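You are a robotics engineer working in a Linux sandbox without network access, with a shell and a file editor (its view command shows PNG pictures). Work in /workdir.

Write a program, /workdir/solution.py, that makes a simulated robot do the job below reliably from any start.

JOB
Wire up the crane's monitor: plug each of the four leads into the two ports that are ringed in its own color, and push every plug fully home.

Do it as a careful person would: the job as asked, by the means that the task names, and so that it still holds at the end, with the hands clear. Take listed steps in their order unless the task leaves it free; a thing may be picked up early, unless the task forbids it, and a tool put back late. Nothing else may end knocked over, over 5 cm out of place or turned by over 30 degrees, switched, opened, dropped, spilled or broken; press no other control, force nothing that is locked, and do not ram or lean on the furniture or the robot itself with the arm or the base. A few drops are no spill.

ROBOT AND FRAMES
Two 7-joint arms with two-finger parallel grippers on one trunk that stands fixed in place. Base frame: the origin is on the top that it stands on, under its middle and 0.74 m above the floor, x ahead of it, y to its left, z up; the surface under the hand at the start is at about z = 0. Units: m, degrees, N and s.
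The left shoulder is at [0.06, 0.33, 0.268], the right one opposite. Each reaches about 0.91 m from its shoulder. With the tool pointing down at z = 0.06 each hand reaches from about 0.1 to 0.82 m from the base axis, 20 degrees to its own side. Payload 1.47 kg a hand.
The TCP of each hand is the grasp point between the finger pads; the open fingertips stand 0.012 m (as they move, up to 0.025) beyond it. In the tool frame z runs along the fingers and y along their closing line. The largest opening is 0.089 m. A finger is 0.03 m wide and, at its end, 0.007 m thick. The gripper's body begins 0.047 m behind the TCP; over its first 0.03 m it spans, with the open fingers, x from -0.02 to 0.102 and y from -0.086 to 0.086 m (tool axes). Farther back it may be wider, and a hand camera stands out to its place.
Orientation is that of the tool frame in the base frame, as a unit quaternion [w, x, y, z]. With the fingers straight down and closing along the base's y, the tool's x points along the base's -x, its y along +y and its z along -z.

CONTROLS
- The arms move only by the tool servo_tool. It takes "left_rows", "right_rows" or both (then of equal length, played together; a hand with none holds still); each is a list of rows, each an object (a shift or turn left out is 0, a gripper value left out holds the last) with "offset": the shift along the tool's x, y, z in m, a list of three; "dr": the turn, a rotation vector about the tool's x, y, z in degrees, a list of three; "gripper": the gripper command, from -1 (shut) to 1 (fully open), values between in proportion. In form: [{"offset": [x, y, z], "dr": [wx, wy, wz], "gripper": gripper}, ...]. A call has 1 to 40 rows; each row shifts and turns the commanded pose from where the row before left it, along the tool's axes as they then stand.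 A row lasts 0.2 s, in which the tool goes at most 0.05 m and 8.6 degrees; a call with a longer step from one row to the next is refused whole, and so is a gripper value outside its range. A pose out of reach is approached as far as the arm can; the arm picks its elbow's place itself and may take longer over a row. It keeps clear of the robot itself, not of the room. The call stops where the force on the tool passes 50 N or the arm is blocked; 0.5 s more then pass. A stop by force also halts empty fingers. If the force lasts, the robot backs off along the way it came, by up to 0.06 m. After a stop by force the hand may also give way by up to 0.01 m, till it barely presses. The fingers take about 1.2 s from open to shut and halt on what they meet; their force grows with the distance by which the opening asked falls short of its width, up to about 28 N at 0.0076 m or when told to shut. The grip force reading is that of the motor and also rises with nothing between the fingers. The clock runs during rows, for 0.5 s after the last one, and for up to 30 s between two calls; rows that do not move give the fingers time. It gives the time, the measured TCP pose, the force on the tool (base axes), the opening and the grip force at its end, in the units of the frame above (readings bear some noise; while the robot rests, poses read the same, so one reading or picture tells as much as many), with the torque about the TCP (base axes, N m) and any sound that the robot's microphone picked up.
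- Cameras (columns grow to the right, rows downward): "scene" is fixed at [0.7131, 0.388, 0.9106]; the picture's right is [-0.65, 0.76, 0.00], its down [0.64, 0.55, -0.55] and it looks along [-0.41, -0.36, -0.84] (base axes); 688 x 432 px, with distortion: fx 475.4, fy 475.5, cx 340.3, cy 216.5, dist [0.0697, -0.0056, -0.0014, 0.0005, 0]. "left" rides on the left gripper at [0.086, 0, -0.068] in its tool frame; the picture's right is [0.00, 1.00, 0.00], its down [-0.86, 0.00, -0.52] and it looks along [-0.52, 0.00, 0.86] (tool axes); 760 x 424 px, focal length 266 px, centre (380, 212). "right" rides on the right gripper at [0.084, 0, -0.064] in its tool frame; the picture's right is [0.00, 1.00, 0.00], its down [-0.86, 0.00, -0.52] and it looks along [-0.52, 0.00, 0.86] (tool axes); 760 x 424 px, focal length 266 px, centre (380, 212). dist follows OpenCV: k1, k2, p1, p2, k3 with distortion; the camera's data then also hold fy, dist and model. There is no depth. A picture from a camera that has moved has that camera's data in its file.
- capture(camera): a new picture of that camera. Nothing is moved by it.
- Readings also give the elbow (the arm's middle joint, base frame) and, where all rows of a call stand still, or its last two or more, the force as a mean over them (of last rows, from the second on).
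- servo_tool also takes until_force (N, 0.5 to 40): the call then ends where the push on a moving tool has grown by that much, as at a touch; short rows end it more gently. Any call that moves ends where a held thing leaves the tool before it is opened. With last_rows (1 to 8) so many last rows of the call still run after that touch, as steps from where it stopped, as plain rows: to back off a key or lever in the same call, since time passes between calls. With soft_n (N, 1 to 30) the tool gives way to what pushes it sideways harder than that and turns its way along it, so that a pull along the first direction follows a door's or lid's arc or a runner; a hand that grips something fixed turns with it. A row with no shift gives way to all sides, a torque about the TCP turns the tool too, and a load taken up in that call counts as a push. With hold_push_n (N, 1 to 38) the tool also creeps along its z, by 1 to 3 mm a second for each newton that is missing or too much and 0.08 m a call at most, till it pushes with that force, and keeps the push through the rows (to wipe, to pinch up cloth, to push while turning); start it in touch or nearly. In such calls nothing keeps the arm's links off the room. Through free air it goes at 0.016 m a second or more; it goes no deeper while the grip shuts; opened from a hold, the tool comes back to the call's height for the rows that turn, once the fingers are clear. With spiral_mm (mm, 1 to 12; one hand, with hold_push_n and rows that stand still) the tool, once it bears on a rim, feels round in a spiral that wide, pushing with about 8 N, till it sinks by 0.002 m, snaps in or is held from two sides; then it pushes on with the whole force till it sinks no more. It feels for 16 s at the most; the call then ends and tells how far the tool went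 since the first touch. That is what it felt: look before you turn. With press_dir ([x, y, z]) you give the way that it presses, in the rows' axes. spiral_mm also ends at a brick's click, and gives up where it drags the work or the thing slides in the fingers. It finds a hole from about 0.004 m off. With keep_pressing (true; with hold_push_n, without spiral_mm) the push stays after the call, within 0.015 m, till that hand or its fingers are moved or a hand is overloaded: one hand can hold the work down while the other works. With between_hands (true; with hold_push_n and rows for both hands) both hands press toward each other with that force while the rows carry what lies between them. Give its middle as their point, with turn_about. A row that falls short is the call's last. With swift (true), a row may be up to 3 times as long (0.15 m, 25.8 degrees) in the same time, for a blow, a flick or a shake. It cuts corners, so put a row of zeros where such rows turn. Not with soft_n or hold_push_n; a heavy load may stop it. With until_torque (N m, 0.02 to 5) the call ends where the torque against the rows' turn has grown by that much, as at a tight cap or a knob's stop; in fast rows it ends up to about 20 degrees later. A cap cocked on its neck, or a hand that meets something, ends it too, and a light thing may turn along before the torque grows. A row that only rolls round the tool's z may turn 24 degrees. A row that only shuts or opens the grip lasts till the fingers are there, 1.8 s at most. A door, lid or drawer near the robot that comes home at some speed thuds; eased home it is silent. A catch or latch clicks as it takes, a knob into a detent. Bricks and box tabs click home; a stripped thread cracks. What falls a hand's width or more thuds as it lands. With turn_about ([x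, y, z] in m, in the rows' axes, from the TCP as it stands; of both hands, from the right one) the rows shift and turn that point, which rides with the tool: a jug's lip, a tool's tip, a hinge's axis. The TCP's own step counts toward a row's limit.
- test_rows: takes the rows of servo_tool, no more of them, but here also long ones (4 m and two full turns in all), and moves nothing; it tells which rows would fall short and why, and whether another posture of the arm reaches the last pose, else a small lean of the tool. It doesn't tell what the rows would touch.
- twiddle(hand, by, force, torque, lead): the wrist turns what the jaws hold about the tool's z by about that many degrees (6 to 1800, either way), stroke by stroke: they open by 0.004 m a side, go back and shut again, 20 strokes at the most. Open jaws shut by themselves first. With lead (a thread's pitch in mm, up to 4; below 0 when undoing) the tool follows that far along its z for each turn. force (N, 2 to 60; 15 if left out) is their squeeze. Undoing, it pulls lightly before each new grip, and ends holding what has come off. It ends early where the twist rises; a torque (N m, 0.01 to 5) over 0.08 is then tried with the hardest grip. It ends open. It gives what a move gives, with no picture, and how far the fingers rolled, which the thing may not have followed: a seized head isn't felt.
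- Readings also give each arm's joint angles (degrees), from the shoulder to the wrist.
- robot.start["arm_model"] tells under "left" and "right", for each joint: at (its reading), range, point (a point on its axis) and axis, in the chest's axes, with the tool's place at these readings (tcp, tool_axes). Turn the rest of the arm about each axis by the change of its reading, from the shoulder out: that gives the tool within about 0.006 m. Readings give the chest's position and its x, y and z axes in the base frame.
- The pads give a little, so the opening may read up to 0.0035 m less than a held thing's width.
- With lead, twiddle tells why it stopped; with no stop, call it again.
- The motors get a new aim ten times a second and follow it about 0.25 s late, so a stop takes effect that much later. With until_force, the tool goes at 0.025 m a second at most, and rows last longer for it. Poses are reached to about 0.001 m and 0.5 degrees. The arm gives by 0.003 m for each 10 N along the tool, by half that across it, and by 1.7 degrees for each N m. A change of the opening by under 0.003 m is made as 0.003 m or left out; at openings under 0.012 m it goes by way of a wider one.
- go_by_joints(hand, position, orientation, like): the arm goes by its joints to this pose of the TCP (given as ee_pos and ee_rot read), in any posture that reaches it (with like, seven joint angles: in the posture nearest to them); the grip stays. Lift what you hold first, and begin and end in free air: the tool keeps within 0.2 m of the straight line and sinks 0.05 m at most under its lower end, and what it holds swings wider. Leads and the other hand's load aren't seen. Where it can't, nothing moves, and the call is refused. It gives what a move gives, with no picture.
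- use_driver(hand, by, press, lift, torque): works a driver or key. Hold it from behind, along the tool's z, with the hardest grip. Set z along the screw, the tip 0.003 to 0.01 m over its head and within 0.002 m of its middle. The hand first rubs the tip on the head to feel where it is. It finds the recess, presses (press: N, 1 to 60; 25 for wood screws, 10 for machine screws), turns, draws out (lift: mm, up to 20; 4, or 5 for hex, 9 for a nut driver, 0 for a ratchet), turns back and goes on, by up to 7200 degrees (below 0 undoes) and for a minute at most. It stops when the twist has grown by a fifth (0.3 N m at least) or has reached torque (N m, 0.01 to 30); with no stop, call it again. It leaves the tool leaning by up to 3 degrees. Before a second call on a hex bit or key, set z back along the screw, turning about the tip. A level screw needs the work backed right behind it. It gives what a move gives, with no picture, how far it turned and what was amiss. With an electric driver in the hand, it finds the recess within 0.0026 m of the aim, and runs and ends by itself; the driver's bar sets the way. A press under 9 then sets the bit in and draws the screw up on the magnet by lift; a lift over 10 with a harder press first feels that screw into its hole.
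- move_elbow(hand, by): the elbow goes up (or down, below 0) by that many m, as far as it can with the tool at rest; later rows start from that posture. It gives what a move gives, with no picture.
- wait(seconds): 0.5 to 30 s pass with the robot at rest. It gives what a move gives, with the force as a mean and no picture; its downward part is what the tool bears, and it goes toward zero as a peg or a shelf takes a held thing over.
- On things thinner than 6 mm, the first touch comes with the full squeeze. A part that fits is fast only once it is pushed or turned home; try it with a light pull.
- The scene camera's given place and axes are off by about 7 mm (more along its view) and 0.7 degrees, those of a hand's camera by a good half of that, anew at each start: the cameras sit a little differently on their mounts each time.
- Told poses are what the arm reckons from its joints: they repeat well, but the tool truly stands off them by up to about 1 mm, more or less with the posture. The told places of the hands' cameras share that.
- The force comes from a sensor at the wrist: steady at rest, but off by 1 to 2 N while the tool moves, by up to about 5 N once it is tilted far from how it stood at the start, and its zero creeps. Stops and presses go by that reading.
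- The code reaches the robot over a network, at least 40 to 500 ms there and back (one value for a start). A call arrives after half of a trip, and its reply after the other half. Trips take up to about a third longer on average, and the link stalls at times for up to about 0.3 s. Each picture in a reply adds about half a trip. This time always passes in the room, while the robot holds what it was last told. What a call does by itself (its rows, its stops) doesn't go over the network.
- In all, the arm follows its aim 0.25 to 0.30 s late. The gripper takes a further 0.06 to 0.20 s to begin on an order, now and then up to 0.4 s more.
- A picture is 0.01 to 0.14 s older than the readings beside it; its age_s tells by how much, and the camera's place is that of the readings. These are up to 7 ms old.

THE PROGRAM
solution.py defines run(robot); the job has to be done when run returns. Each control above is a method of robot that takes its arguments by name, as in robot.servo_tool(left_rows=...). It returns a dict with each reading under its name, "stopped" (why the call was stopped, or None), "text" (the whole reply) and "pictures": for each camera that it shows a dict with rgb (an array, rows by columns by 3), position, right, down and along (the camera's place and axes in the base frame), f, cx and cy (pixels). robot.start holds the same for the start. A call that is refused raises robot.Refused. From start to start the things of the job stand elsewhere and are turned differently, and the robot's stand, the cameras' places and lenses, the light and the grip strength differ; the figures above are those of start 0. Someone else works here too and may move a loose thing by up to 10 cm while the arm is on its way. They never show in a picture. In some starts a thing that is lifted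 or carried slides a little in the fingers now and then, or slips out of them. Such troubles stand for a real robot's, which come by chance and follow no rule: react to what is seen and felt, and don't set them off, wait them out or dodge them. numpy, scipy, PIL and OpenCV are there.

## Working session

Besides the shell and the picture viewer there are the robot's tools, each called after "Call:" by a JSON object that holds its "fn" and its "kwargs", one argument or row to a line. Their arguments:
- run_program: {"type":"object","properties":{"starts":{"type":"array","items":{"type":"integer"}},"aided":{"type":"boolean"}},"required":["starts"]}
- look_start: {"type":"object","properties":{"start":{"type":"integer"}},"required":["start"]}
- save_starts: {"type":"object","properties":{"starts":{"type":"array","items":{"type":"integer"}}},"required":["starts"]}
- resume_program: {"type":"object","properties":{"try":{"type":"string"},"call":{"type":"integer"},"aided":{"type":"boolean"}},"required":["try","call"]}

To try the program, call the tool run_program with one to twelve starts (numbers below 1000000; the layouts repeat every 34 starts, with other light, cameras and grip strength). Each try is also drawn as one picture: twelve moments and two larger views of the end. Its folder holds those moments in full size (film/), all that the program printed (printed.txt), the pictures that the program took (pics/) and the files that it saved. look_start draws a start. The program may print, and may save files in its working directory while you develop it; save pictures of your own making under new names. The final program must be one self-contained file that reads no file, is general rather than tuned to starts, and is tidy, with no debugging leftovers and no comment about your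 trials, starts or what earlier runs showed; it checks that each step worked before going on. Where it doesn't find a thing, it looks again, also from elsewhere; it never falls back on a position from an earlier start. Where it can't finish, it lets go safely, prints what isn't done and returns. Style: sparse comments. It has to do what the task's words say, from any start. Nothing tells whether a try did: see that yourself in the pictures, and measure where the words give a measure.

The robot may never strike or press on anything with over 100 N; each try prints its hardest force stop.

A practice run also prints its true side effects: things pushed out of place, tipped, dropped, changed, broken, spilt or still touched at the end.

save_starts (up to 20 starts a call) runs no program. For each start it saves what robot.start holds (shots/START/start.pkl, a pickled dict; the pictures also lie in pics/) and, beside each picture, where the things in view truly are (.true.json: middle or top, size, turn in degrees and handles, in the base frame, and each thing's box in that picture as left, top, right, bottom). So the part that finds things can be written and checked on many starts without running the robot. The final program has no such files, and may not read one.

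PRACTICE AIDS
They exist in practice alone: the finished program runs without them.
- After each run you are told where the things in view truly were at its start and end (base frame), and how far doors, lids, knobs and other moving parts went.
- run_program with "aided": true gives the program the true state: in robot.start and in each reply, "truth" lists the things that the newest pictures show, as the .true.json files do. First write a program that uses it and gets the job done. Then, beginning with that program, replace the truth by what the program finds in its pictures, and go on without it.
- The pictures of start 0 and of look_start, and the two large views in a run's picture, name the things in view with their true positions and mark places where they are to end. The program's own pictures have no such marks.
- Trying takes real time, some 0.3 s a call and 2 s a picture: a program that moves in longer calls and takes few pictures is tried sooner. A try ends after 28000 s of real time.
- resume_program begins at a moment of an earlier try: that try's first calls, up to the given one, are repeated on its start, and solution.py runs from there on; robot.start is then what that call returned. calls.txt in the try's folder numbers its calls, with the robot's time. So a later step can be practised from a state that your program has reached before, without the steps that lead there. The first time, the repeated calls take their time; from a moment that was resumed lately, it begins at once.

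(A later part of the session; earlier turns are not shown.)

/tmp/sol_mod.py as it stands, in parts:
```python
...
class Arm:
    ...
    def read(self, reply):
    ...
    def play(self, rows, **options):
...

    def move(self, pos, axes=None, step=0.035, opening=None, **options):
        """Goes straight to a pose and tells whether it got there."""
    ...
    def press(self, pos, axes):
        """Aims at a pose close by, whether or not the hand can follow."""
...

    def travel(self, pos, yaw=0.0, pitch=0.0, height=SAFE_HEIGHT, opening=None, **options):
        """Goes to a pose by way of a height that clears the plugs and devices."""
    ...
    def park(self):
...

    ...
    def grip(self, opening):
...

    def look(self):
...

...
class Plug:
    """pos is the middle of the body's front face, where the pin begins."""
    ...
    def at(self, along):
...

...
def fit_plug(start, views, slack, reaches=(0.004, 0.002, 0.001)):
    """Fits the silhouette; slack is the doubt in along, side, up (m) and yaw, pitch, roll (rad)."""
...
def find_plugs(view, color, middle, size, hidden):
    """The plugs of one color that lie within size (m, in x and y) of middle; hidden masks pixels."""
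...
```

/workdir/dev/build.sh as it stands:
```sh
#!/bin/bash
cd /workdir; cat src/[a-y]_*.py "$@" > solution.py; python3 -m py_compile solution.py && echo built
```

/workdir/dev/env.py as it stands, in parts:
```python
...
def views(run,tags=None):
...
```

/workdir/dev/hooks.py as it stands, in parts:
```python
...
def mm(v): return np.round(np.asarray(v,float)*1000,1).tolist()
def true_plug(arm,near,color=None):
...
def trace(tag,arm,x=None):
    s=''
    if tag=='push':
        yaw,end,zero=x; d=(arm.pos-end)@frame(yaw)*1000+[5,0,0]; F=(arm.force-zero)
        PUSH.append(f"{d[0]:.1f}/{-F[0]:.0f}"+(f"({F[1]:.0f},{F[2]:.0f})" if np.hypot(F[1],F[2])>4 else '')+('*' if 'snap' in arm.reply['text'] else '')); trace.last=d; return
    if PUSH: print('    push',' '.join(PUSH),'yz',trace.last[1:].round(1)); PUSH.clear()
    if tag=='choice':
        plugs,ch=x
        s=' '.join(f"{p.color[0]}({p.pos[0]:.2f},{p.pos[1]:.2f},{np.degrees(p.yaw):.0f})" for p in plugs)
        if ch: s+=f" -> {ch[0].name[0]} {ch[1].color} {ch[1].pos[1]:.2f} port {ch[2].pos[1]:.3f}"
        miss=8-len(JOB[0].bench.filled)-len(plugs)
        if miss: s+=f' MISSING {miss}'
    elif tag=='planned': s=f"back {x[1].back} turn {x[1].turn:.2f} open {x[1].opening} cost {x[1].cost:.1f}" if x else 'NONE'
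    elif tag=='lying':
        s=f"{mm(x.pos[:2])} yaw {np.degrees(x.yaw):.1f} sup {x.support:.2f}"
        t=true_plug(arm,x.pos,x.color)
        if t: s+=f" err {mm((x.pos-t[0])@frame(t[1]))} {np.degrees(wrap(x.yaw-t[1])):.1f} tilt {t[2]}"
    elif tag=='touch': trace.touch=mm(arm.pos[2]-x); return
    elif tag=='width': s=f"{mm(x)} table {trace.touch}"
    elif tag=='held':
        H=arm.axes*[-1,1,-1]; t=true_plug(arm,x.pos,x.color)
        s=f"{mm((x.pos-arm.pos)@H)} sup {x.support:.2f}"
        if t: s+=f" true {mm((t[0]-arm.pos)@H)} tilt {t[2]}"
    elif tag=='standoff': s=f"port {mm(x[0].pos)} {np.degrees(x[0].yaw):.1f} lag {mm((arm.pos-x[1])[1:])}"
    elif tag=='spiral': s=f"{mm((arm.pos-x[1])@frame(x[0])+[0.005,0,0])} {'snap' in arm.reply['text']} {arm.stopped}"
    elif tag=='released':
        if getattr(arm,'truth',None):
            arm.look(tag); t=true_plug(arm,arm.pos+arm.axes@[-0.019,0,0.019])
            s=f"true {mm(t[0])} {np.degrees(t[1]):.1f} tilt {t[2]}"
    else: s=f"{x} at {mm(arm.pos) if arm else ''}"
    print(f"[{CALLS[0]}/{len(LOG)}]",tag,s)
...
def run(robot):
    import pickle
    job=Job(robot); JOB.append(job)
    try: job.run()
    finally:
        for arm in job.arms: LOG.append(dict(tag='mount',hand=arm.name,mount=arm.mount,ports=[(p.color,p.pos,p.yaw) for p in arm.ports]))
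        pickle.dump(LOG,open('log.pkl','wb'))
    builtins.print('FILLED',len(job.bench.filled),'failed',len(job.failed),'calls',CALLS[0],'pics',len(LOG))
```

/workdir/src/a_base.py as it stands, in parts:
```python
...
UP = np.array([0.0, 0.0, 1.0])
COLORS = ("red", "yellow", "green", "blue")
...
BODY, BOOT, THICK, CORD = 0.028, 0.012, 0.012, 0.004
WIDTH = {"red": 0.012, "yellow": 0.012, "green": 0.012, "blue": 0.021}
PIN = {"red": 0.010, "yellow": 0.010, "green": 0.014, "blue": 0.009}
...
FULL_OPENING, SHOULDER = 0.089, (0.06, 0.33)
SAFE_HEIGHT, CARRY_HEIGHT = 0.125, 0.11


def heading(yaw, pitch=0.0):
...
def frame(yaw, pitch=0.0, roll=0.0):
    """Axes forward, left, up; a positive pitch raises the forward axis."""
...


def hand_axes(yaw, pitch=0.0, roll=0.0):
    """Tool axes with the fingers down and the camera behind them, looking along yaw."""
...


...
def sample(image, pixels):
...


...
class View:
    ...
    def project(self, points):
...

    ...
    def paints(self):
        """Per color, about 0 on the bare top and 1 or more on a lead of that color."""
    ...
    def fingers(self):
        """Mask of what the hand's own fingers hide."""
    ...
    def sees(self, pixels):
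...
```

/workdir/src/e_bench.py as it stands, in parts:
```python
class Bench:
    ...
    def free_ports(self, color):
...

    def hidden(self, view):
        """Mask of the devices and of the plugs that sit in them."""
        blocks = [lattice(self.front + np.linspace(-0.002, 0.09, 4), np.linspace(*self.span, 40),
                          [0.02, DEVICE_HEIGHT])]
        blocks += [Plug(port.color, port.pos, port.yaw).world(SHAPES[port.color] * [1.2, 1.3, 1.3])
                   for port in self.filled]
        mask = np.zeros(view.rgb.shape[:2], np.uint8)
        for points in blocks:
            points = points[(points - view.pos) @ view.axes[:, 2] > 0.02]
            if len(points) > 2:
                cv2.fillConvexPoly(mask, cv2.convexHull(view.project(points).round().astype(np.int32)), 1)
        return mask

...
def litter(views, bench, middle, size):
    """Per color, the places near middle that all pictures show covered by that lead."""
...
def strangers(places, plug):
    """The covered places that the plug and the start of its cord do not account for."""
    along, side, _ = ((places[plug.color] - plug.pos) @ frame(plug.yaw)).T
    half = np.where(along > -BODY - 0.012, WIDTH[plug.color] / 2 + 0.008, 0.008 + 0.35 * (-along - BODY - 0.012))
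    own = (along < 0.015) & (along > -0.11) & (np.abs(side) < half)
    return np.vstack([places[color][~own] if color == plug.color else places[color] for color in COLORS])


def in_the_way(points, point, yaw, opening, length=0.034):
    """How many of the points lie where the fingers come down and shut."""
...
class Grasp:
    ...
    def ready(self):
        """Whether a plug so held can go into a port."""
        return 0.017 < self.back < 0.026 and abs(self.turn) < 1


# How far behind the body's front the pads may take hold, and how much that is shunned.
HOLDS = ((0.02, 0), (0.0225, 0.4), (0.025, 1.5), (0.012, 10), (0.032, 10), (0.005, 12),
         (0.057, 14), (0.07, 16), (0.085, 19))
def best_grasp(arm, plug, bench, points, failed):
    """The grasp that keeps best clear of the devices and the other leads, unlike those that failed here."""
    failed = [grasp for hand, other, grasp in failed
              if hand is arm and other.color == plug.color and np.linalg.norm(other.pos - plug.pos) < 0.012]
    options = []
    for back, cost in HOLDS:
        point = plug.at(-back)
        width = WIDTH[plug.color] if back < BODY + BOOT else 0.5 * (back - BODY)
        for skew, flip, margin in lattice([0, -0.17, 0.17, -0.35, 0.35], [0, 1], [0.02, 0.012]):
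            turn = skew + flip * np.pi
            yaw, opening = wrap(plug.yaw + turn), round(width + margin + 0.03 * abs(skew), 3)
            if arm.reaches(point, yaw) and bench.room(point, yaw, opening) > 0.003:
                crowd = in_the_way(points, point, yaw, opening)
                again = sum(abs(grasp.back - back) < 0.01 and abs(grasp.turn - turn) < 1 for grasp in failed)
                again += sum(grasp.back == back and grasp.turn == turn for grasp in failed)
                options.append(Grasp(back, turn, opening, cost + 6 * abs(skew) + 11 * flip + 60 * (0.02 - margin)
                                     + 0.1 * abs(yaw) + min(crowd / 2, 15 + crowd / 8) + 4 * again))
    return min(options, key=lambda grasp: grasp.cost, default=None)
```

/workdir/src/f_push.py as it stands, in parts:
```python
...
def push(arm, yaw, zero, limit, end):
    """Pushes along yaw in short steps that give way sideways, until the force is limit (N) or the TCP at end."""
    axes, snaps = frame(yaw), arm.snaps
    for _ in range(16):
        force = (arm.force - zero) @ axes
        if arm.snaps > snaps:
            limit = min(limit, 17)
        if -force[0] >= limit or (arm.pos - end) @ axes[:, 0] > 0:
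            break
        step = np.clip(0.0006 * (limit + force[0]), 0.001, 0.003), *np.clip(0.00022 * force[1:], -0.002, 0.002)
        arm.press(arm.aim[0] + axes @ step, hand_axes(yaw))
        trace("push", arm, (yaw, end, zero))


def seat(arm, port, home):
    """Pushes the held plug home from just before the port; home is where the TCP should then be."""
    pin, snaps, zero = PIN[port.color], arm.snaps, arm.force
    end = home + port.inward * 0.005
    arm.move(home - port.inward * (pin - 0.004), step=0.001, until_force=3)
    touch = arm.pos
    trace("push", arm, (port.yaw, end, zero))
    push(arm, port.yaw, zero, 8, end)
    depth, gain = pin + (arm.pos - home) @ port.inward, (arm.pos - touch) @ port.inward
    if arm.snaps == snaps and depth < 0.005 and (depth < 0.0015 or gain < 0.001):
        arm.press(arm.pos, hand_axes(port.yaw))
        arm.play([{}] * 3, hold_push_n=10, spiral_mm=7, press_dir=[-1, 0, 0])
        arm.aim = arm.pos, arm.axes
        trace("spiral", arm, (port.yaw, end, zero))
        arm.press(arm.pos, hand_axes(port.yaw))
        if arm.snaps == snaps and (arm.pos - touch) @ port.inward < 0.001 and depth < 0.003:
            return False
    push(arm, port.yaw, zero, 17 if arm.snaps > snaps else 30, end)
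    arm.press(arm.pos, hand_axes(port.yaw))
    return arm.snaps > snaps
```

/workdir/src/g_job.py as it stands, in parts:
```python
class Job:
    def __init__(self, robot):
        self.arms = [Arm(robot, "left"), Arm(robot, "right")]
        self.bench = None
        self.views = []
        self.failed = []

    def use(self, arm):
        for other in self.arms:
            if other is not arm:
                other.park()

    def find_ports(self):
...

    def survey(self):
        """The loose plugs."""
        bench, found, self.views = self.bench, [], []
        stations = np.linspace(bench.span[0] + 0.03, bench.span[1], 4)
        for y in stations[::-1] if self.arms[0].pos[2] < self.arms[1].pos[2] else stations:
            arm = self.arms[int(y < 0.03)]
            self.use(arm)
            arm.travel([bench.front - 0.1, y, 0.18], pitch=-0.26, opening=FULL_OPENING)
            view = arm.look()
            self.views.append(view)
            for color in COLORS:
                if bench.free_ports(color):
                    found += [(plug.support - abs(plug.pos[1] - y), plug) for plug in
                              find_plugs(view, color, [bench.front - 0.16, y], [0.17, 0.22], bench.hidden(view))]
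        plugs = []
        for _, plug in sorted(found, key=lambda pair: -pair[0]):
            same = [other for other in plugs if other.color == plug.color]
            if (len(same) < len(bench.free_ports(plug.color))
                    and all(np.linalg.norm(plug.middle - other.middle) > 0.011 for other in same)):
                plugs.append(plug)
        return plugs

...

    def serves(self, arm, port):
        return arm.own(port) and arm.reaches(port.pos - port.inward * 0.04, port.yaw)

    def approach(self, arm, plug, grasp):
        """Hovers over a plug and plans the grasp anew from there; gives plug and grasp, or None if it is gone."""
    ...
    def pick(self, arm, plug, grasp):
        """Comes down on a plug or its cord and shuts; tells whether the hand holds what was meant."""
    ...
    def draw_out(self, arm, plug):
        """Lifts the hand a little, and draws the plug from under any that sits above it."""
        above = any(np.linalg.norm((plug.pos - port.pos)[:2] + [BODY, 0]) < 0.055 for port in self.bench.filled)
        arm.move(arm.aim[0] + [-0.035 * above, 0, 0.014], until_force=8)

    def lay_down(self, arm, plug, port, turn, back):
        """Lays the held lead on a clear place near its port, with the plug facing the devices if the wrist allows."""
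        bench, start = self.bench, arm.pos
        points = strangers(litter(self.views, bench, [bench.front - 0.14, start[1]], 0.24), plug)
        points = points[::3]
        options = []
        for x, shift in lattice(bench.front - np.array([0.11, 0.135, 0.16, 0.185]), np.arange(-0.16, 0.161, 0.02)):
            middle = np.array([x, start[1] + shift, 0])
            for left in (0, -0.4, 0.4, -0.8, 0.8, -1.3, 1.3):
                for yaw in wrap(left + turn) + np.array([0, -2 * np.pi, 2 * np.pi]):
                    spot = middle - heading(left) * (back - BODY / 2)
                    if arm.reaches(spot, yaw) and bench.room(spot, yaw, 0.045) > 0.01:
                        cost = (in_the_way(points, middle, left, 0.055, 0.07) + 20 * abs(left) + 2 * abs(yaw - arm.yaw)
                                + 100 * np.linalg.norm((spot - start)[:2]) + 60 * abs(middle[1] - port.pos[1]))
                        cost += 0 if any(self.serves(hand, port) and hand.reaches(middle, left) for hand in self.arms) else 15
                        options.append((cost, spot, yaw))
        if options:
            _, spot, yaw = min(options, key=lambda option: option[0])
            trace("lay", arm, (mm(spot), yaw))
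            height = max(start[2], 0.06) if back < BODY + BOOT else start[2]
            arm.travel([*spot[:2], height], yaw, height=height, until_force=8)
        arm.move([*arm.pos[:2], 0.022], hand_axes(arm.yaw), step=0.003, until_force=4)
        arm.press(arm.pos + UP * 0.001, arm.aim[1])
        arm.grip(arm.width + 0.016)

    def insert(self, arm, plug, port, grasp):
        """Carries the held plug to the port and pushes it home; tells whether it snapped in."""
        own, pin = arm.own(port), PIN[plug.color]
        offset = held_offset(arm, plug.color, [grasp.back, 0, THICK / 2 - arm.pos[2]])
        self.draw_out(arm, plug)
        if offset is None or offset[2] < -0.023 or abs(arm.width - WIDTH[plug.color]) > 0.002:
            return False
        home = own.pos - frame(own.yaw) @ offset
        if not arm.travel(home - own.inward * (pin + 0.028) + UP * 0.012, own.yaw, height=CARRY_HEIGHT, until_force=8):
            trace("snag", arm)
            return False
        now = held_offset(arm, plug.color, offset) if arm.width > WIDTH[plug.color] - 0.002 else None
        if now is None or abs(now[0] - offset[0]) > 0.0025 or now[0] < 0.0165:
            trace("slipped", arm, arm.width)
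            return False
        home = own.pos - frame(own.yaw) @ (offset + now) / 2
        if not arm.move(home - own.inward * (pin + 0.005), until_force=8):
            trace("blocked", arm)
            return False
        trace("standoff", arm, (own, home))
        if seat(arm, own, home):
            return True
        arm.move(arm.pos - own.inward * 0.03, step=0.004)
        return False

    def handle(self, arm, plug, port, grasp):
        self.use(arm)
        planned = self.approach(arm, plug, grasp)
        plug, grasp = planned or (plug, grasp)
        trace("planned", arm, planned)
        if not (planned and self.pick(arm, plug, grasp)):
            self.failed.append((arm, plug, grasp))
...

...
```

View /tmp/m.png

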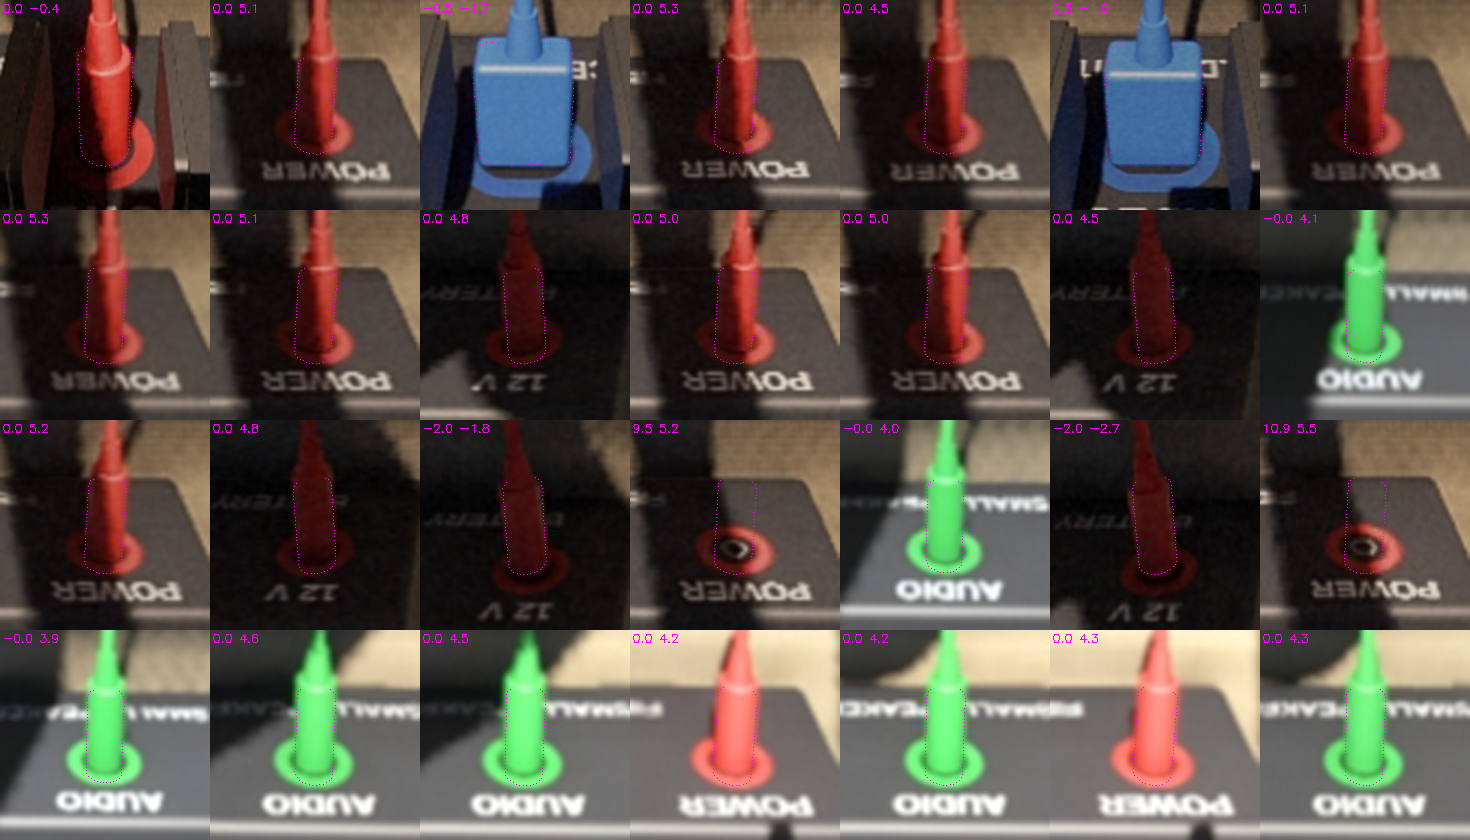

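```bash
cd /workdir && python3 - <<'E'
s=open('src/e_bench.py').read()
s=s.replace('''    def hidden(self, view):''','''    def covers(self, port, point):
        """From 0 to 1, how much a plug in this port and its cord would hinder a grasp at the point."""
        twin = next((other for other in self.ports if other.color == port.color and other is not port), port)
        arc = np.linspace(0, np.pi / 2, 16)
        back = np.r_[0.0, 0.02, BODY + BOOT + 0.17 * np.sin(arc)]
        across = np.r_[0.0, 0.0, (twin.pos[1] - port.pos[1]) / 2 * (1 - np.cos(arc))]
        distance = np.hypot(port.pos[0] - back - point[0], port.pos[1] + across - point[1])
        return np.max(np.clip((0.058 - distance) / 0.028, 0, 1) * np.interp(back, [0.08, 0.2], [1, 0.35]))

    def hidden(self, view):''')
s=s.replace('''    along, side, _ = ((places[plug.color] - plug.pos) @ frame(plug.yaw)).T
    half = np.where(along > -BODY - 0.012, WIDTH[plug.color] / 2 + 0.008, 0.008 + 0.35 * (-along - BODY - 0.012))
    own = (along < 0.015) & (along > -0.11) & (np.abs(side) < half)''','''    along, side, up = ((places[plug.color] - plug.pos) @ frame(plug.yaw)).T
    half = np.where(along > -BODY - BOOT, WIDTH[plug.color] / 2 + 0.008, 0.008 + 0.35 * (-along - BODY - BOOT))
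    own = (along < 0.015) & (along > -0.11) & (np.abs(side) < half) & (up < 0.014)''')
s=s.replace('''HOLDS = ((0.02, 0), (0.0225, 0.4), (0.025, 1.5),''','''HOLDS = ((0.021, 0), (0.0235, 0.4), (0.026, 1.5),''').replace("0.017 < self.back < 0.026","0.017 < self.back < 0.027")
s=s.replace('''                crowd = in_the_way(points, point, yaw, opening)
''','''                crowd = in_the_way(points, point, yaw, opening) * (1 if back < BODY + BOOT else 3)
''')
s+='''

def best_order(hinders):
    """For each plug, the least total hindrance if it goes first; hinders[i, k] is what i, once in, costs k."""
    @cache
    def least(left):
        return min((starting(left, first) for first in left), default=0.0)

    def starting(left, first):
        rest = tuple(k for k in left if k != first)
        return sum(hinders[first, k] for k in rest) + least(rest)

    everyone = tuple(range(len(hinders)))
    return [starting(everyone, first) for first in everyone]
'''
open('src/e_bench.py','w').write(s)

s=open('src/f_push.py').read()
s=s[:s.index("def seat(")]
s+='''def seat(arm, port, home):
    """Pushes the held plug in from just before the port; tells whether its pin found the socket.

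    home is where the TCP should be at the end."""
    def depth():
        return pin + (arm.pos - home) @ port.inward

    pin, snaps, zero = PIN[port.color], arm.snaps, arm.force
    end = home + port.inward * 0.005
    arm.move(home - port.inward * (pin - 0.004), step=0.001, until_force=3)
    trace("push", arm, (port.yaw, end, zero))
    push(arm, port.yaw, zero, 13, end)
    if arm.snaps == snaps and depth() < 0.0024:
        arm.press(arm.pos, hand_axes(port.yaw))
        arm.play([{}] * 3, hold_push_n=12, spiral_mm=7, press_dir=[-1, 0, 0])
        arm.aim = arm.pos, arm.axes
        trace("spiral", arm, (port.yaw, end, zero))
        arm.press(arm.pos, hand_axes(port.yaw))
    push(arm, port.yaw, zero, FIRM if arm.snaps > snaps else HARD, end)
    found = arm.snaps > snaps or depth() > pin - 0.004
    arm.press(arm.pos, hand_axes(port.yaw))
    return found


def standing_out(arm, port):
    """How far the plug between the open fingers stands out of its port, or None if there is none."""
    view = arm.look()
    view.fingers[:] = 0
    fits = [fit_plug(Plug(port.color, port.pos - port.inward * out, port.yaw), [view],
                     (0.003, 0.001, 0.0002, 0.03, 0.01, 0.01), (0.003, 0.0015, 0.001)) for out in (0.001, 0.006)]
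    best = max(fits, key=lambda fit: fit.support)
    trace("out", arm, (best, port))
    return (port.pos - best.pos) @ port.inward if best.support > 0.4 else None


def make_sure(arm, port, spot, pushed):
    """With the hand at spot round a plug in its port, pushes it till it is seen to be home."""
    opening, limit = WIDTH[port.color] + 0.014, FIRM
    for _ in range(4):
        if not pushed:
            zero = arm.force
            arm.grip(0)
            if abs(arm.width - WIDTH[port.color]) < 0.003:
                push(arm, port.yaw, zero, limit, spot + port.inward * 0.006)
                arm.press(arm.pos, hand_axes(port.yaw))
        arm.grip(opening)
        out = standing_out(arm, port)
        if out is None or out < (0.0018 if limit == FIRM else 0.003):
            return out is not None
        arm.move(spot - port.inward * out, hand_axes(port.yaw), step=0.003, until_force=4)
        pushed, limit = False, HARD
    return False
'''
s=s.replace("limit = min(limit, 17)","limit = min(limit, FIRM)")
open('src/f_push.py','w').write(s)
s=open('src/a_base.py').read()
s=s.replace("SAFE_HEIGHT, CARRY_HEIGHT = 0.125, 0.11\n","SAFE_HEIGHT, CARRY_HEIGHT = 0.125, 0.11\nFIRM, HARD = 17, 30\n")
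open('src/a_base.py','w').write(s)

s=open('src/g_job.py').read()
a=s.index("    def survey(self):"); b=s.index("    def serves(")
s=s[:a]+'''    def scan(self, back, stations, height):
        """Takes pictures along the row of devices; gives the plugs that they show, with a rank."""
        bench, found = self.bench, []
        for y in stations[::-1] if self.arms[0].pos[2] < self.arms[1].pos[2] else stations:
            arm = self.arms[int(y < 0.03)]
            self.use(arm)
            arm.travel([bench.front - back, y, height], pitch=-0.26, opening=FULL_OPENING)
            self.views.append(arm.look())
        self.drop_emptied()
        for view in self.views[-len(stations):]:
            middle = [bench.front - back - 0.06, view.pos[1]]
            for color in COLORS:
                if bench.free_ports(color):
                    found += [(plug.support - abs(plug.pos[1] - middle[1]), plug)
                              for plug in find_plugs(view, color, middle, [0.17, 0.22], bench.hidden(view))]
        return found

    def drop_emptied(self):
        """Counts a port as free again if its plug has come out."""
        for port in list(self.bench.filled):
            body = port.pos - np.outer(np.linspace(0.016, 0.027, 6), port.inward)
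            seen = [np.mean(sample(view.paints[port.color], view.project(body)) > 0.4) for view in self.views
                    if view.sees(view.project(body)).all() and abs(view.pos[1] - port.pos[1]) < 0.2]
            if seen and min(seen) < 0.3:
                trace("emptied", None, (port, seen))
                self.bench.filled.remove(port)

    def survey(self):
        """The loose plugs; where some are missing it looks again from other places."""
        (low, high), found, self.views = self.bench.span, [], []
        for back, stations, height in ((0.1, np.linspace(low + 0.03, high, 4), 0.18),
                                       (0.06, np.linspace(low - 0.08, high + 0.1, 6), 0.2),
                                       (0.17, np.linspace(low - 0.03, high + 0.06, 5), 0.16)):
            found += self.scan(back, stations, height)
            plugs = []
            for _, plug in sorted(found, key=lambda pair: -pair[0]):
                same = [other for other in plugs if other.color == plug.color]
                if (len(same) < len(self.bench.free_ports(plug.color))
                        and all(np.linalg.norm(plug.middle - other.middle) > 0.011 for other in same)):
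                    plugs.append(plug)
            if len(plugs) + len(self.bench.filled) == len(self.bench.ports):
                break
        return plugs

    def port_for(self, plug, plugs):
        ports = self.bench.free_ports(plug.color)
        pair = sorted((other for other in plugs if other.color == plug.color), key=lambda other: other.pos[1])
        if len(pair) == len(ports):
            return ports[pair.index(plug)]
        return min(ports, key=lambda port: abs(port.pos[1] - plug.pos[1]))

    def choose(self, plugs):
        """The arm, plug, port and grasp that come next, and whether the plug is only to be laid aside."""
        bench, options = self.bench, {}
        ports = [self.port_for(plug, plugs) for plug in plugs]
        hinders = np.array([[bench.covers(port, plug.at(-0.021)) for plug in plugs] for port in ports])
        for i, (plug, port, hindrance) in enumerate(zip(plugs, ports, best_order(hinders))):
            points = strangers(litter(self.views, bench, plug.middle, 0.11), plug)
            ways = [(grasp.cost + 10 * max(0.05 - arm.side * port.pos[1], 0) + 12 * (not self.serves(arm, port)),
                     arm, grasp) for arm in self.arms if (grasp := best_grasp(arm, plug, bench, points, self.failed))]
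            if ways:
                _, arm, grasp = min(ways, key=lambda way: way[0])
                crosses = any(other.color == plug.color
                              and (other.pos[1] - plug.pos[1]) * (other.pos[1] - port.pos[1]) < 0 for other in plugs)
                cost = (grasp.cost - best_grasp(arm, plug, bench, points[:0], []).cost + 12 * hindrance + 3 * crosses
                        + 5 * abs(port.pos[1] - plug.pos[1]) + 10 * (bench.front - plug.pos[0])
                        + len(bench.free_ports(plug.color)))
                options[i] = cost, (arm, plug, port, grasp)
        if not options:
            return None
        first = min(options, key=lambda i: options[i][0])
        for i, (_, way) in options.items():
            if i != first and hinders[first, i] > 0.75 and way[3].cost < 13 and self.cleared.count(ports[i]) < 2:
                self.cleared.append(ports[i])
                return *way, True
        return *options[first][1], False

'''+s[b:]
s=s.replace("        self.failed = []\n","        self.failed = []\n        self.cleared = []\n        self.snags = []\n        self.seats = {}\n        self.sure = []\n")
s=s.replace("arm.move(arm.aim[0] + [-0.035 * above, 0, 0.014], until_force=8)","arm.move(arm.aim[0] + [-0.03 * above, 0, 0.014], until_force=5)")
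s=s.replace('''                        cost += 0 if any(self.serves''','''                        cost += 40 * sum(bench.covers(other, middle) for other in bench.ports if other is not port)
                        cost += 0 if any(self.serves''')
s=s.replace('''            height = max(start[2], 0.06) if back < BODY + BOOT else start[2]
            arm.travel([*spot[:2], height], yaw, height=height, until_force=8)
''','''            arm.travel([*spot[:2], CARRY_HEIGHT], yaw, height=CARRY_HEIGHT, until_force=8)
''')
s=s.replace('''        if not arm.travel(home - own.inward * (pin + 0.028) + UP * 0.012, own.yaw, height=CARRY_HEIGHT, until_force=8):
            trace("snag", arm)
''','''        if not arm.travel(home - own.inward * (pin + 0.028) + UP * 0.012, own.yaw, height=CARRY_HEIGHT,
                          until_force=14 if port in self.snags else 8):
            self.snags.append(port)
            trace("snag", arm)
''')
s=s.replace("or now[0] < 0.0165:","or now[0] < 0.015:")
s=s.replace('''        """Carries the held plug to the port and pushes it home; tells whether it snapped in."""''','''        """Carries the held plug to the port and pushes it in; tells whether it went in."""''')
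a=s.index("    def handle(")
s=s[:a]+'''    def handle(self, arm, plug, port, grasp, aside):
        self.use(arm)
        planned = self.approach(arm, plug, grasp)
        plug, grasp = planned or (plug, grasp)
        trace("planned", arm, planned)
        self.sure = []
        if not (planned and self.pick(arm, plug, grasp)):
            self.failed.append((arm, plug, grasp))
            return
        if aside or not (grasp.ready and self.serves(arm, port) and abs(plug.roll) < 1):
            self.draw_out(arm, plug)
        elif self.insert(arm, plug, port, grasp):
            own = arm.own(port)
            spot = np.array([own.pos[0] - 0.021, *arm.pos[1:]])
            self.bench.filled.append(port)
            self.seats[port] = arm, spot
            if make_sure(arm, own, spot, pushed=True):
                self.sure.append(port)
            return
        self.failed.append((arm, plug, grasp))
        if arm.width > 0.0015:
            self.lay_down(arm, plug, port, np.pi * (abs(grasp.turn) > 1), grasp.back)

    def go_over(self):
        """Pushes each plug once more, since a tug on a cord can draw one partly out."""
        for port in self.bench.ports:
            if port in self.bench.filled and port not in self.sure:
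                arm, spot = self.seats[port]
                self.use(arm)
                own = arm.own(port)
                arm.travel([*spot[:2], CARRY_HEIGHT], own.yaw, height=CARRY_HEIGHT, opening=WIDTH[port.color] + 0.014)
                if arm.move(spot, until_force=4) and make_sure(arm, own, spot, pushed=False):
                    self.sure.append(port)

    def run(self):
        self.find_ports()
        for _ in range(30):
            plugs = self.survey()
            choice = self.choose(plugs)
            trace("choice", None, (plugs, choice))
            if choice:
                self.handle(*choice)
            elif len(self.sure) < len(self.bench.filled):
                self.go_over()
            else:
                break
        for arm in self.arms:
            arm.park()


def run(robot):
    Job(robot).run()
'''
open('src/g_job.py','w').write(s)

s=open('dev/hooks.py').read()
s=s.replace('''port {ch[2].pos[1]:.3f}"''','''port {ch[2].pos[1]:.3f}"+(' ASIDE' if ch[4] else '')''')
s=s.replace('''    elif tag=='released':''','''    elif tag=='out':
        t=true_plug(arm,x[0].pos,x[0].color); s=f"{x[0].color} {mm((x[1].pos-x[0].pos)[0])} sup {x[0].support:.2f}"
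        if t: s+=f" true {mm(t[0])} {np.degrees(t[1]):.1f} tilt {t[2]}"
    elif tag=='released':''')
s=s.replace("'failed',len(job.failed)","'sure',len(job.sure),'failed',len(job.failed)")
open('dev/hooks.py','w').write(s)
E
cat > dev/sum.sh <<'E'
#!/bin/bash
# short account of the unusual events of a run
for d in /workdir/runs/$1_*; do echo "== $(basename $d)"; grep -v "lying\|standoff\|\] width\|\] held\|   push\|planned back 0.021 turn 0.00.*cost [01]\.\|\] out .* [-0]*\.[0-9] sup" $d/trace.txt | sed -E 's/\] choice .* ->/] ->/' | grep -v '\] -> [lr] [a-z]* [-0-9.]* port [-0-9.]*$' | cut -c1-${2:-150}; done
E
chmod +x dev/sum.sh; dev/build.sh dev/hooks.py
```

```text
built
```

Call:
{"fn": "run_program", "kwargs": {
  "starts": [1,3,4,7,8,9],
  "aided": true
}}

```text
start 1: the program ran to its end; ended at 969 s after 551 calls; force stops 0; side effects: none; picture: runs/011_start1/film.png
truly, at the start (base frame, m): yellow lead middle [0.306, 0.497, 0.003]; yellow plug middle [0.415, 0.53, 0.006], turned -94.0 degrees; yellow plug middle [0.41, 0.451, 0.006], turned -94.0 degrees; red lead middle [0.28, 0.159, 0.002]; red plug middle [0.403, 0.273, 0.006], turned -91.0 degrees; red plug middle [0.401, 0.043, 0.006], turned -91.0 degrees; blue lead middle [0.251, -0.031, 0.003]; blue plug middle [0.367, -0.006, 0.006], turned -100.0 degrees; blue plug middle [0.352, -0.094, 0.006], turned -100.0 degrees; green lead middle [0.315, -0.221, 0.003]; green plug middle [0.414, -0.16, 0.006], turned -78.0 degrees; green plug middle [0.43, -0.239, 0.006], turned -78.0 degrees
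truly, at the end (base frame, m): yellow lead middle [0.332, 0.322, 0.022]; yellow plug middle [0.435, 0.38, 0.044], turned -91.0 degrees; yellow plug middle [0.435, 0.265, 0.045], turned -90.0 degrees; red lead middle [0.346, 0.267, 0.017]; red plug middle [0.435, 0.45, 0.045], turned -90.0 degrees; red plug middle [0.435, 0.085, 0.045], turned -90.0 degrees; blue lead middle [0.333, 0.115, 0.022]; blue plug middle [0.435, 0.205, 0.045], turned -90.0 degrees; blue plug middle [0.434, 0.025, 0.045], turned -90.0 degrees; green lead middle [0.334, -0.102, 0.023]; green plug middle [0.437, -0.035, 0.045], turned -90.0 degrees; green plug middle [0.437, -0.175, 0.045], turned -89.0 degrees
FILLED 8 sure 8 failed 2 calls 429 pics 124

start 3: the program ran to its end; ended at 1426 s after 863 calls; force stops 0; side effects: none; picture: runs/011_start3/film.png
truly, at the start (base frame, m): yellow lead middle [0.289, 0.291, 0.003]; yellow plug middle [0.385, 0.354, 0.006], turned -77.0 degrees; yellow plug middle [0.402, 0.275, 0.006], turned -78.0 degrees; red lead middle [0.293, 0.07, 0.005]; red plug middle [0.422, 0.147, 0.006], turned -97.0 degrees; red plug middle [0.395, -0.082, 0.006], turned -97.0 degrees; blue lead middle [0.246, -0.167, 0.004]; blue plug middle [0.306, -0.066, 0.006], turned -54.0 degrees; blue plug middle [0.362, -0.137, 0.006], turned -55.0 degrees; green lead middle [0.246, -0.216, 0.003]; green plug middle [0.359, -0.185, 0.007], turned -94.0 degrees; green plug middle [0.349, -0.265, 0.006], turned -96.0 degrees
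truly, at the end (base frame, m): yellow lead middle [0.331, 0.221, 0.031]; yellow plug middle [0.435, 0.165, 0.045], turned 91.0 degrees; yellow plug middle [0.435, 0.28, 0.045], turned 90.0 degrees; red lead middle [0.346, 0.174, 0.019]; red plug middle [0.435, 0.35, 0.045], turned -90.0 degrees; red plug middle [0.435, -0.015, 0.045], turned -90.0 degrees; blue lead middle [0.352, -0.019, 0.037]; blue plug middle [0.434, 0.105, 0.044], turned -90.0 degrees; blue plug middle [0.428, -0.173, 0.017], turned -131.0 degrees; green lead middle [0.335, -0.215, 0.023]; green plug middle [0.437, -0.135, 0.045], turned -90.0 degrees; green plug middle [0.437, -0.275, 0.045], turned -90.0 degrees
FILLED 7 sure 7 failed 7 calls 646 pics 219

start 4: the program ran to its end; ended at 955 s after 539 calls; force stops 0; side effects: none; picture: runs/011_start4/film.png
truly, at the start (base frame, m): yellow lead middle [0.3, 0.388, 0.003]; yellow plug middle [0.414, 0.384, 0.006], turned -113.0 degrees; yellow plug middle [0.383, 0.31, 0.006], turned -113.0 degrees; red lead middle [0.247, 0.164, 0.002]; red plug middle [0.411, 0.201, 0.006], turned -121.0 degrees; red plug middle [0.293, 0.003, 0.006], turned -121.0 degrees; blue lead middle [0.246, -0.032, 0.003]; blue plug middle [0.364, -0.045, 0.006], turned -118.0 degrees; blue plug middle [0.321, -0.124, 0.006], turned -118.0 degrees; green lead middle [0.257, -0.339, 0.003]; green plug middle [0.346, -0.264, 0.006], turned -70.0 degrees; green plug middle [0.373, -0.34, 0.006], turned -70.0 degrees
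truly, at the end (base frame, m): yellow lead middle [0.332, 0.22, 0.022]; yellow plug middle [0.435, 0.28, 0.045], turned -90.0 degrees; yellow plug middle [0.435, 0.165, 0.045], turned -90.0 degrees; red lead middle [0.343, 0.16, 0.022]; red plug middle [0.435, 0.35, 0.044], turned -92.0 degrees; red plug middle [0.435, -0.015, 0.045], turned -90.0 degrees; blue lead middle [0.333, 0.015, 0.022]; blue plug middle [0.435, 0.105, 0.045], turned -90.0 degrees; blue plug middle [0.434, -0.075, 0.045], turned -90.0 degrees; green lead middle [0.334, -0.204, 0.023]; green plug middle [0.437, -0.135, 0.045], turned -90.0 degrees; green plug middle [0.437, -0.275, 0.045], turned -90.0 degrees
FILLED 8 sure 8 failed 2 calls 416 pics 125

start 7: the program ran to its end; ended at 1995 s after 1089 calls; force stops 0; side effects: none; picture: runs/011_start7/film.png
truly, at the start (base frame, m): yellow lead middle [0.3, 0.196, 0.003]; yellow plug middle [0.387, 0.269, 0.006], turned -71.0 degrees; yellow plug middle [0.414, 0.193, 0.006], turned -71.0 degrees; red lead middle [0.259, 0.047, 0.003]; red plug middle [0.294, 0.205, 0.006], turned -54.0 degrees; red plug middle [0.43, 0.02, 0.006], turned -54.0 degrees; blue lead middle [0.249, -0.092, 0.003]; blue plug middle [0.362, -0.053, 0.006], turned -93.0 degrees; blue plug middle [0.357, -0.143, 0.006], turned -93.0 degrees; green lead middle [0.224, -0.325, 0.003]; green plug middle [0.312, -0.249, 0.006], turned -69.0 degrees; green plug middle [0.34, -0.324, 0.006], turned -69.0 degrees
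truly, at the end (base frame, m): yellow lead middle [0.28, 0.21, 0.016]; yellow plug middle [0.264, 0.349, 0.008], turned -42.0 degrees; red lead middle [0.346, 0.165, 0.015]; red plug middle [0.435, -0.015, 0.045], turned -90.0 degrees; blue lead middle [0.333, 0.015, 0.021]; blue plug middle [0.434, 0.105, 0.044], turned -90.0 degrees; blue plug middle [0.434, -0.075, 0.045], turned -90.0 degrees; green lead middle [0.334, -0.204, 0.023]; green plug middle [0.437, -0.135, 0.045], turned -90.0 degrees; green plug middle [0.437, -0.275, 0.045], turned -90.0 degrees
FILLED 7 sure 0 failed 17 calls 843 pics 248

start 8: the program ran to its end; ended at 955 s after 601 calls; force stops 0; side effects: none; picture: runs/011_start8/film.png
truly, at the start (base frame, m): yellow lead middle [0.275, 0.385, 0.003]; yellow plug middle [0.388, 0.373, 0.006], turned -117.0 degrees; yellow plug middle [0.352, 0.302, 0.006], turned -117.0 degrees; red lead middle [0.244, 0.086, 0.002]; red plug middle [0.294, 0.246, 0.006], turned -60.0 degrees; red plug middle [0.407, 0.046, 0.006], turned -60.0 degrees; blue lead middle [0.234, -0.072, 0.003]; blue plug middle [0.35, -0.047, 0.006], turned -100.0 degrees; blue plug middle [0.334, -0.136, 0.006], turned -100.0 degrees; green lead middle [0.261, -0.256, 0.003]; green plug middle [0.369, -0.213, 0.006], turned -88.0 degrees; green plug middle [0.371, -0.293, 0.006], turned -88.0 degrees
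truly, at the end (base frame, m): yellow lead middle [0.353, 0.218, 0.028]; yellow plug middle [0.435, 0.28, 0.045], turned -90.0 degrees; yellow plug middle [0.435, 0.165, 0.045], turned -90.0 degrees; red lead middle [0.357, 0.156, 0.024]; red plug middle [0.435, 0.35, 0.044], turned -90.0 degrees; red plug middle [0.435, -0.015, 0.045], turned -90.0 degrees; blue lead middle [0.333, 0.014, 0.022]; blue plug middle [0.435, 0.105, 0.045], turned -90.0 degrees; blue plug middle [0.434, -0.075, 0.045], turned -90.0 degrees; green lead middle [0.333, -0.205, 0.023]; green plug middle [0.437, -0.135, 0.045], turned -90.0 degrees; green plug middle [0.437, -0.275, 0.045], turned -89.0 degrees
FILLED 8 sure 8 failed 3 calls 461 pics 142

start 9: the program ran to its end; ended at 920 s after 583 calls; force stops 0; side effects: none; picture: runs/011_start9/film.png
truly, at the start (base frame, m): yellow lead middle [0.265, 0.383, 0.003]; yellow plug middle [0.375, 0.354, 0.006], turned -125.0 degrees; yellow plug middle [0.329, 0.289, 0.006], turned -125.0 degrees; red lead middle [0.236, 0.145, 0.002]; red plug middle [0.39, 0.212, 0.006], turned -110.0 degrees; red plug middle [0.312, -0.005, 0.006], turned -110.0 degrees; blue lead middle [0.263, -0.071, 0.003]; blue plug middle [0.38, -0.093, 0.006], turned -123.0 degrees; blue plug middle [0.332, -0.169, 0.006], turned -123.0 degrees; green lead middle [0.263, -0.309, 0.003]; green plug middle [0.352, -0.235, 0.006], turned -71.0 degrees; green plug middle [0.379, -0.311, 0.006], turned -71.0 degrees
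truly, at the end (base frame, m): yellow lead middle [0.332, 0.216, 0.023]; yellow plug middle [0.435, 0.28, 0.045], turned -90.0 degrees; yellow plug middle [0.435, 0.165, 0.045], turned -90.0 degrees; red lead middle [0.346, 0.166, 0.016]; red plug middle [0.435, 0.35, 0.044], turned -90.0 degrees; red plug middle [0.435, -0.015, 0.045], turned -90.0 degrees; blue lead middle [0.333, 0.015, 0.022]; blue plug middle [0.434, 0.105, 0.045], turned -90.0 degrees; blue plug middle [0.434, -0.075, 0.045], turned -90.0 degrees; green lead middle [0.334, -0.206, 0.023]; green plug middle [0.437, -0.135, 0.045], turned -90.0 degrees; green plug middle [0.437, -0.275, 0.045], turned -90.0 degrees
FILLED 8 sure 8 failed 3 calls 452 pics 133
```

```bash
cd /workdir; cut -c1-190 runs/011_start7/trace.txt | grep -v "lying\|standoff\|\] held\|   push\|\] out" | head -90
```

```text
[29/26] choice g(0.35,-0.32,20) y(0.43,0.20,18) g(0.32,-0.25,21) b(0.37,-0.06,-0) r(0.31,0.21,37) b(0.37,-0.15,-6) r(0.44,0.03,36) y(0.40,0.27,19) -> l yellow 0.27 port 0.280
[30/27] planned back 0.021 turn 0.00 open 0.032 cost 0.0
[36/28] width 12.0 table 0.8
[60/35] choice g(0.35,-0.32,21) r(0.31,0.21,35) g(0.32,-0.25,21) b(0.37,-0.15,-5) r(0.44,0.03,39) b(0.37,-0.06,-0) y(0.43,0.19,12) -> r red 0.03 port -0.016
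[61/36] planned back 0.057 turn 0.00 open 0.034 cost 14.1
[67/37] width 3.6 table 0.3
[68/37] lay ([296.5, 13.2, 0.0], np.float64(0.0)) at [394.1, -6.8, 39.9]
[81/41] choice g(0.35,-0.32,20) y(0.43,0.19,12) r(0.31,0.21,13) g(0.32,-0.25,21) b(0.37,-0.15,-6) r(0.35,0.02,8) b(0.37,-0.05,1) -> l blue -0.05 port 0.104
[82/42] planned back 0.021 turn 0.00 open 0.041 cost 0.0
[90/43] width 21.3 table 1.1
[101/45] spiral [-4.3, 0.2, -0.8] False stopped in row 3 (left hand): it sank and bears again, or is held from two sides; the commanded pose is now the measured one
[133/51] choice g(0.35,-0.32,20) y(0.43,0.19,13) r(0.31,0.21,12) g(0.32,-0.25,21) r(0.35,0.02,8) b(0.37,-0.15,-50) -> r red 0.02 port -0.016
[134/52] planned back 0.021 turn 0.00 open 0.032 cost 0.0
[140/53] width 12.0 table 0.2
[165/60] choice g(0.35,-0.32,20) y(0.43,0.19,12) g(0.32,-0.25,21) b(0.36,-0.14,-52) r(0.31,0.21,13) -> r blue -0.14 port -0.076
[167/61] planned back 0.021 turn 0.00 open 0.041 cost 4.1
[173/62] width 20.7 table 0.5
[195/69] choice g(0.35,-0.32,21) r(0.31,0.21,11) g(0.32,-0.25,21) y(0.43,0.19,12) -> r green -0.25 port -0.136
[197/70] planned back 0.021 turn 0.00 open 0.032 cost 0.0
[204/71] width 12.0 table 0.3
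[228/78] choice g(0.36,-0.33,-46) r(0.31,0.21,10) y(0.43,0.19,13) -> l yellow 0.19 port 0.164
[229/79] planned back 0.021 turn 0.00 open 0.032 cost 0.0
[236/80] width 11.5 table 0.7
[258/87] emptied (Port(color='yellow', pos=array([0.45030794, 0.16444018, 0.04500333]), yaw=np.float64(-0.001071268817957786)), [np.float64(0.0)]) at 
[258/87] choice g(0.36,-0.33,-46) r(0.31,0.23,33) y(0.46,0.16,0) -> r green -0.33 port -0.276
[259/88] planned back 0.021 turn 0.00 open 0.032 cost 12.1
[265/89] width 11.5 table 0.3
[287/96] choice r(0.31,0.23,31) y(0.46,0.16,3) -> l red 0.23 port 0.350
[288/97] planned back 0.021 turn 0.00 open 0.024 cost 10.0
[294/98] width 12.0 table 4.5
[295/99] lay ([282.5, 324.0, 0.0], np.float64(0.0)) at [290.3, 224.0, 44.1]
[307/103] choice r(0.30,0.33,33) y(0.46,0.16,3) -> l red 0.33 port 0.350
[309/104] planned back 0.021 turn 0.00 open 0.032 cost 1.6
[315/105] width 11.5 table 0.8
[337/112] choice y(0.46,0.16,2) -> l yellow 0.16 port 0.164
[339/113] planned NONE
[344/117] choice y(0.46,0.16,1) -> r yellow 0.16 port 0.164
[346/118] planned back 0.07 turn 0.00 open 0.033 cost 33.0
[352/119] width 2.8 table 0.9
[353/119] lay ([208.5, 122.3, 0.0], np.float64(0.0)) at [396.8, 162.3, 35.7]
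   STOP right [396.0, 161.2, 38.2] {'until_force': 8} stopped in row 1 (right hand): the force on the tool changed by as much as was asked; the commanded pose now l [-0.7, -0.7, -3.9]
[363/123] choice y(0.46,0.16,3) -> r yellow 0.16 port 0.164
[365/124] planned back 0.057 turn 0.00 open 0.034 cost 34.3
[371/125] width 7.6 table 0.6
[372/125] lay ([221.5, 121.7, 0.0], np.float64(0.0)) at [408.9, 161.7, 27.3]
   STOP right [408.4, 160.8, 29.2] {'until_force': 8} stopped in row 1 (right hand): the force on the tool changed by as much as was asked; the commanded pose now l [-2.0, 0.3, -0.8]
[384/129] choice y(0.46,0.16,3) -> l yellow 0.16 port 0.164
[386/130] planned back 0.057 turn -0.17 open 0.032 cost 21.0
[394/131] width 2.5 table 0.7
    ['heard: pop']
[402/135] choice y(0.42,0.32,44) -> l yellow 0.32 port 0.164
[407/138] planned back 0.07 turn 0.00 open 0.033 cost 51.4
[415/139] width 3.6 table 0.8
[416/139] lay ([283.5, 401.8, 0.0], np.float64(0.0)) at [360.1, 281.8, 31.8]
   STOP left [361.8, 281.8, 62.8] {'until_force': 8} stopped in row 2 (left hand): the force on the tool changed by as much as was asked; the commanded pose now li [6.4, -1.2, -4.1]
[427/143] choice y(0.40,0.33,59) -> l yellow 0.33 port 0.164
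[429/144] planned back 0.07 turn 0.00 open 0.033 cost 62.7
[435/145] width 3.9 table 4.3
    ['heard: pop']
[436/145] lay ([283.5, 396.0, 0.0], np.float64(0.0)) at [347.4, 276.0, 36.0]
[447/149] choice y(0.38,0.37,20) -> l yellow 0.37 port 0.164
[449/150] planned back 0.012 turn 0.00 open 0.024 cost 16.0
[455/151] width 12.0 table 0.7
[456/151] lay ([341.5, 442.7, 0.0], np.float64(0.0)) at [338.9, 362.7, 40.0]
[468/155] choice y(0.32,0.35,-61) -> l yellow 0.35 port 0.164
[470/156] planned back 0.0235 turn 3.14 open 0.032 cost 12.6
[476/157] width 11.5 table 0.9
[477/157] lay ([257.9, 324.0, 0.0], np.float64(2.3415926535897933)) at [309.6, 377.2, 40.4]
[490/161] choice y(0.30,0.41,33) -> l yellow 0.41 port 0.164
[493/162] planned back 0.021 turn 0.00 open 0.032 cost 0.1
[503/167] choice y(0.30,0.41,33) -> l yellow 0.41 port 0.164
[506/168] planned back 0.0235 turn 0.00 open 0.032 cost 5.5
[512/169] width 12.0 table 1.0
[549/177] choice 
[652/189] choice 
[667/194] choice 
   SHORT right [300.0, -420.0, 280.0] [-2.8, 4.4, 0.3] 0 [36.7, -61.9, -35.0, 143.8, -31.0, 92.4, -163.4] []
[681/199] choice 
[695/204] emptied (Port(color='yellow', pos=array([0.45030794, 0.16444018, 0.04500333]), yaw=np.float64(-0.001071268817957786)), [np.float64(0.0)]) at 
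[695/204] choice y(0.30,0.32,30) -> l yellow 0.32 port 0.164
[698/205] planned back 0.021 turn 0.00 open 0.032 cost 0.1
[707/206] width 11.5 table 0.9
[711/208] slipped 0.0115 at [390.2, 164.4, 77.8]
[711/208] lay ([282.5, 204.4, 0.0], np.float64(0.0)) at [390.2, 164.4, 77.8]
[722/212] choice y(0.30,0.21,2) -> l yellow 0.21 port 0.164
[724/213] planned back 0.021 turn 0.00 open 0.032 cost 0.0
[730/214] width 11.5 table 1.1
   STOP left [397.2, 163.1, 73.3] {'until_force': 8} stopped in row 1 (left hand): the force on the tool changed by as much as was asked; the commanded pose now li [0.0, -0.2, -0.8]
[735/216] blocked None at [397.2, 163.1, 73.3]
[735/216] lay ([257.5, 323.1, 0.0], np.float64(0.0)) at [397.2, 163.1, 73.3]
```

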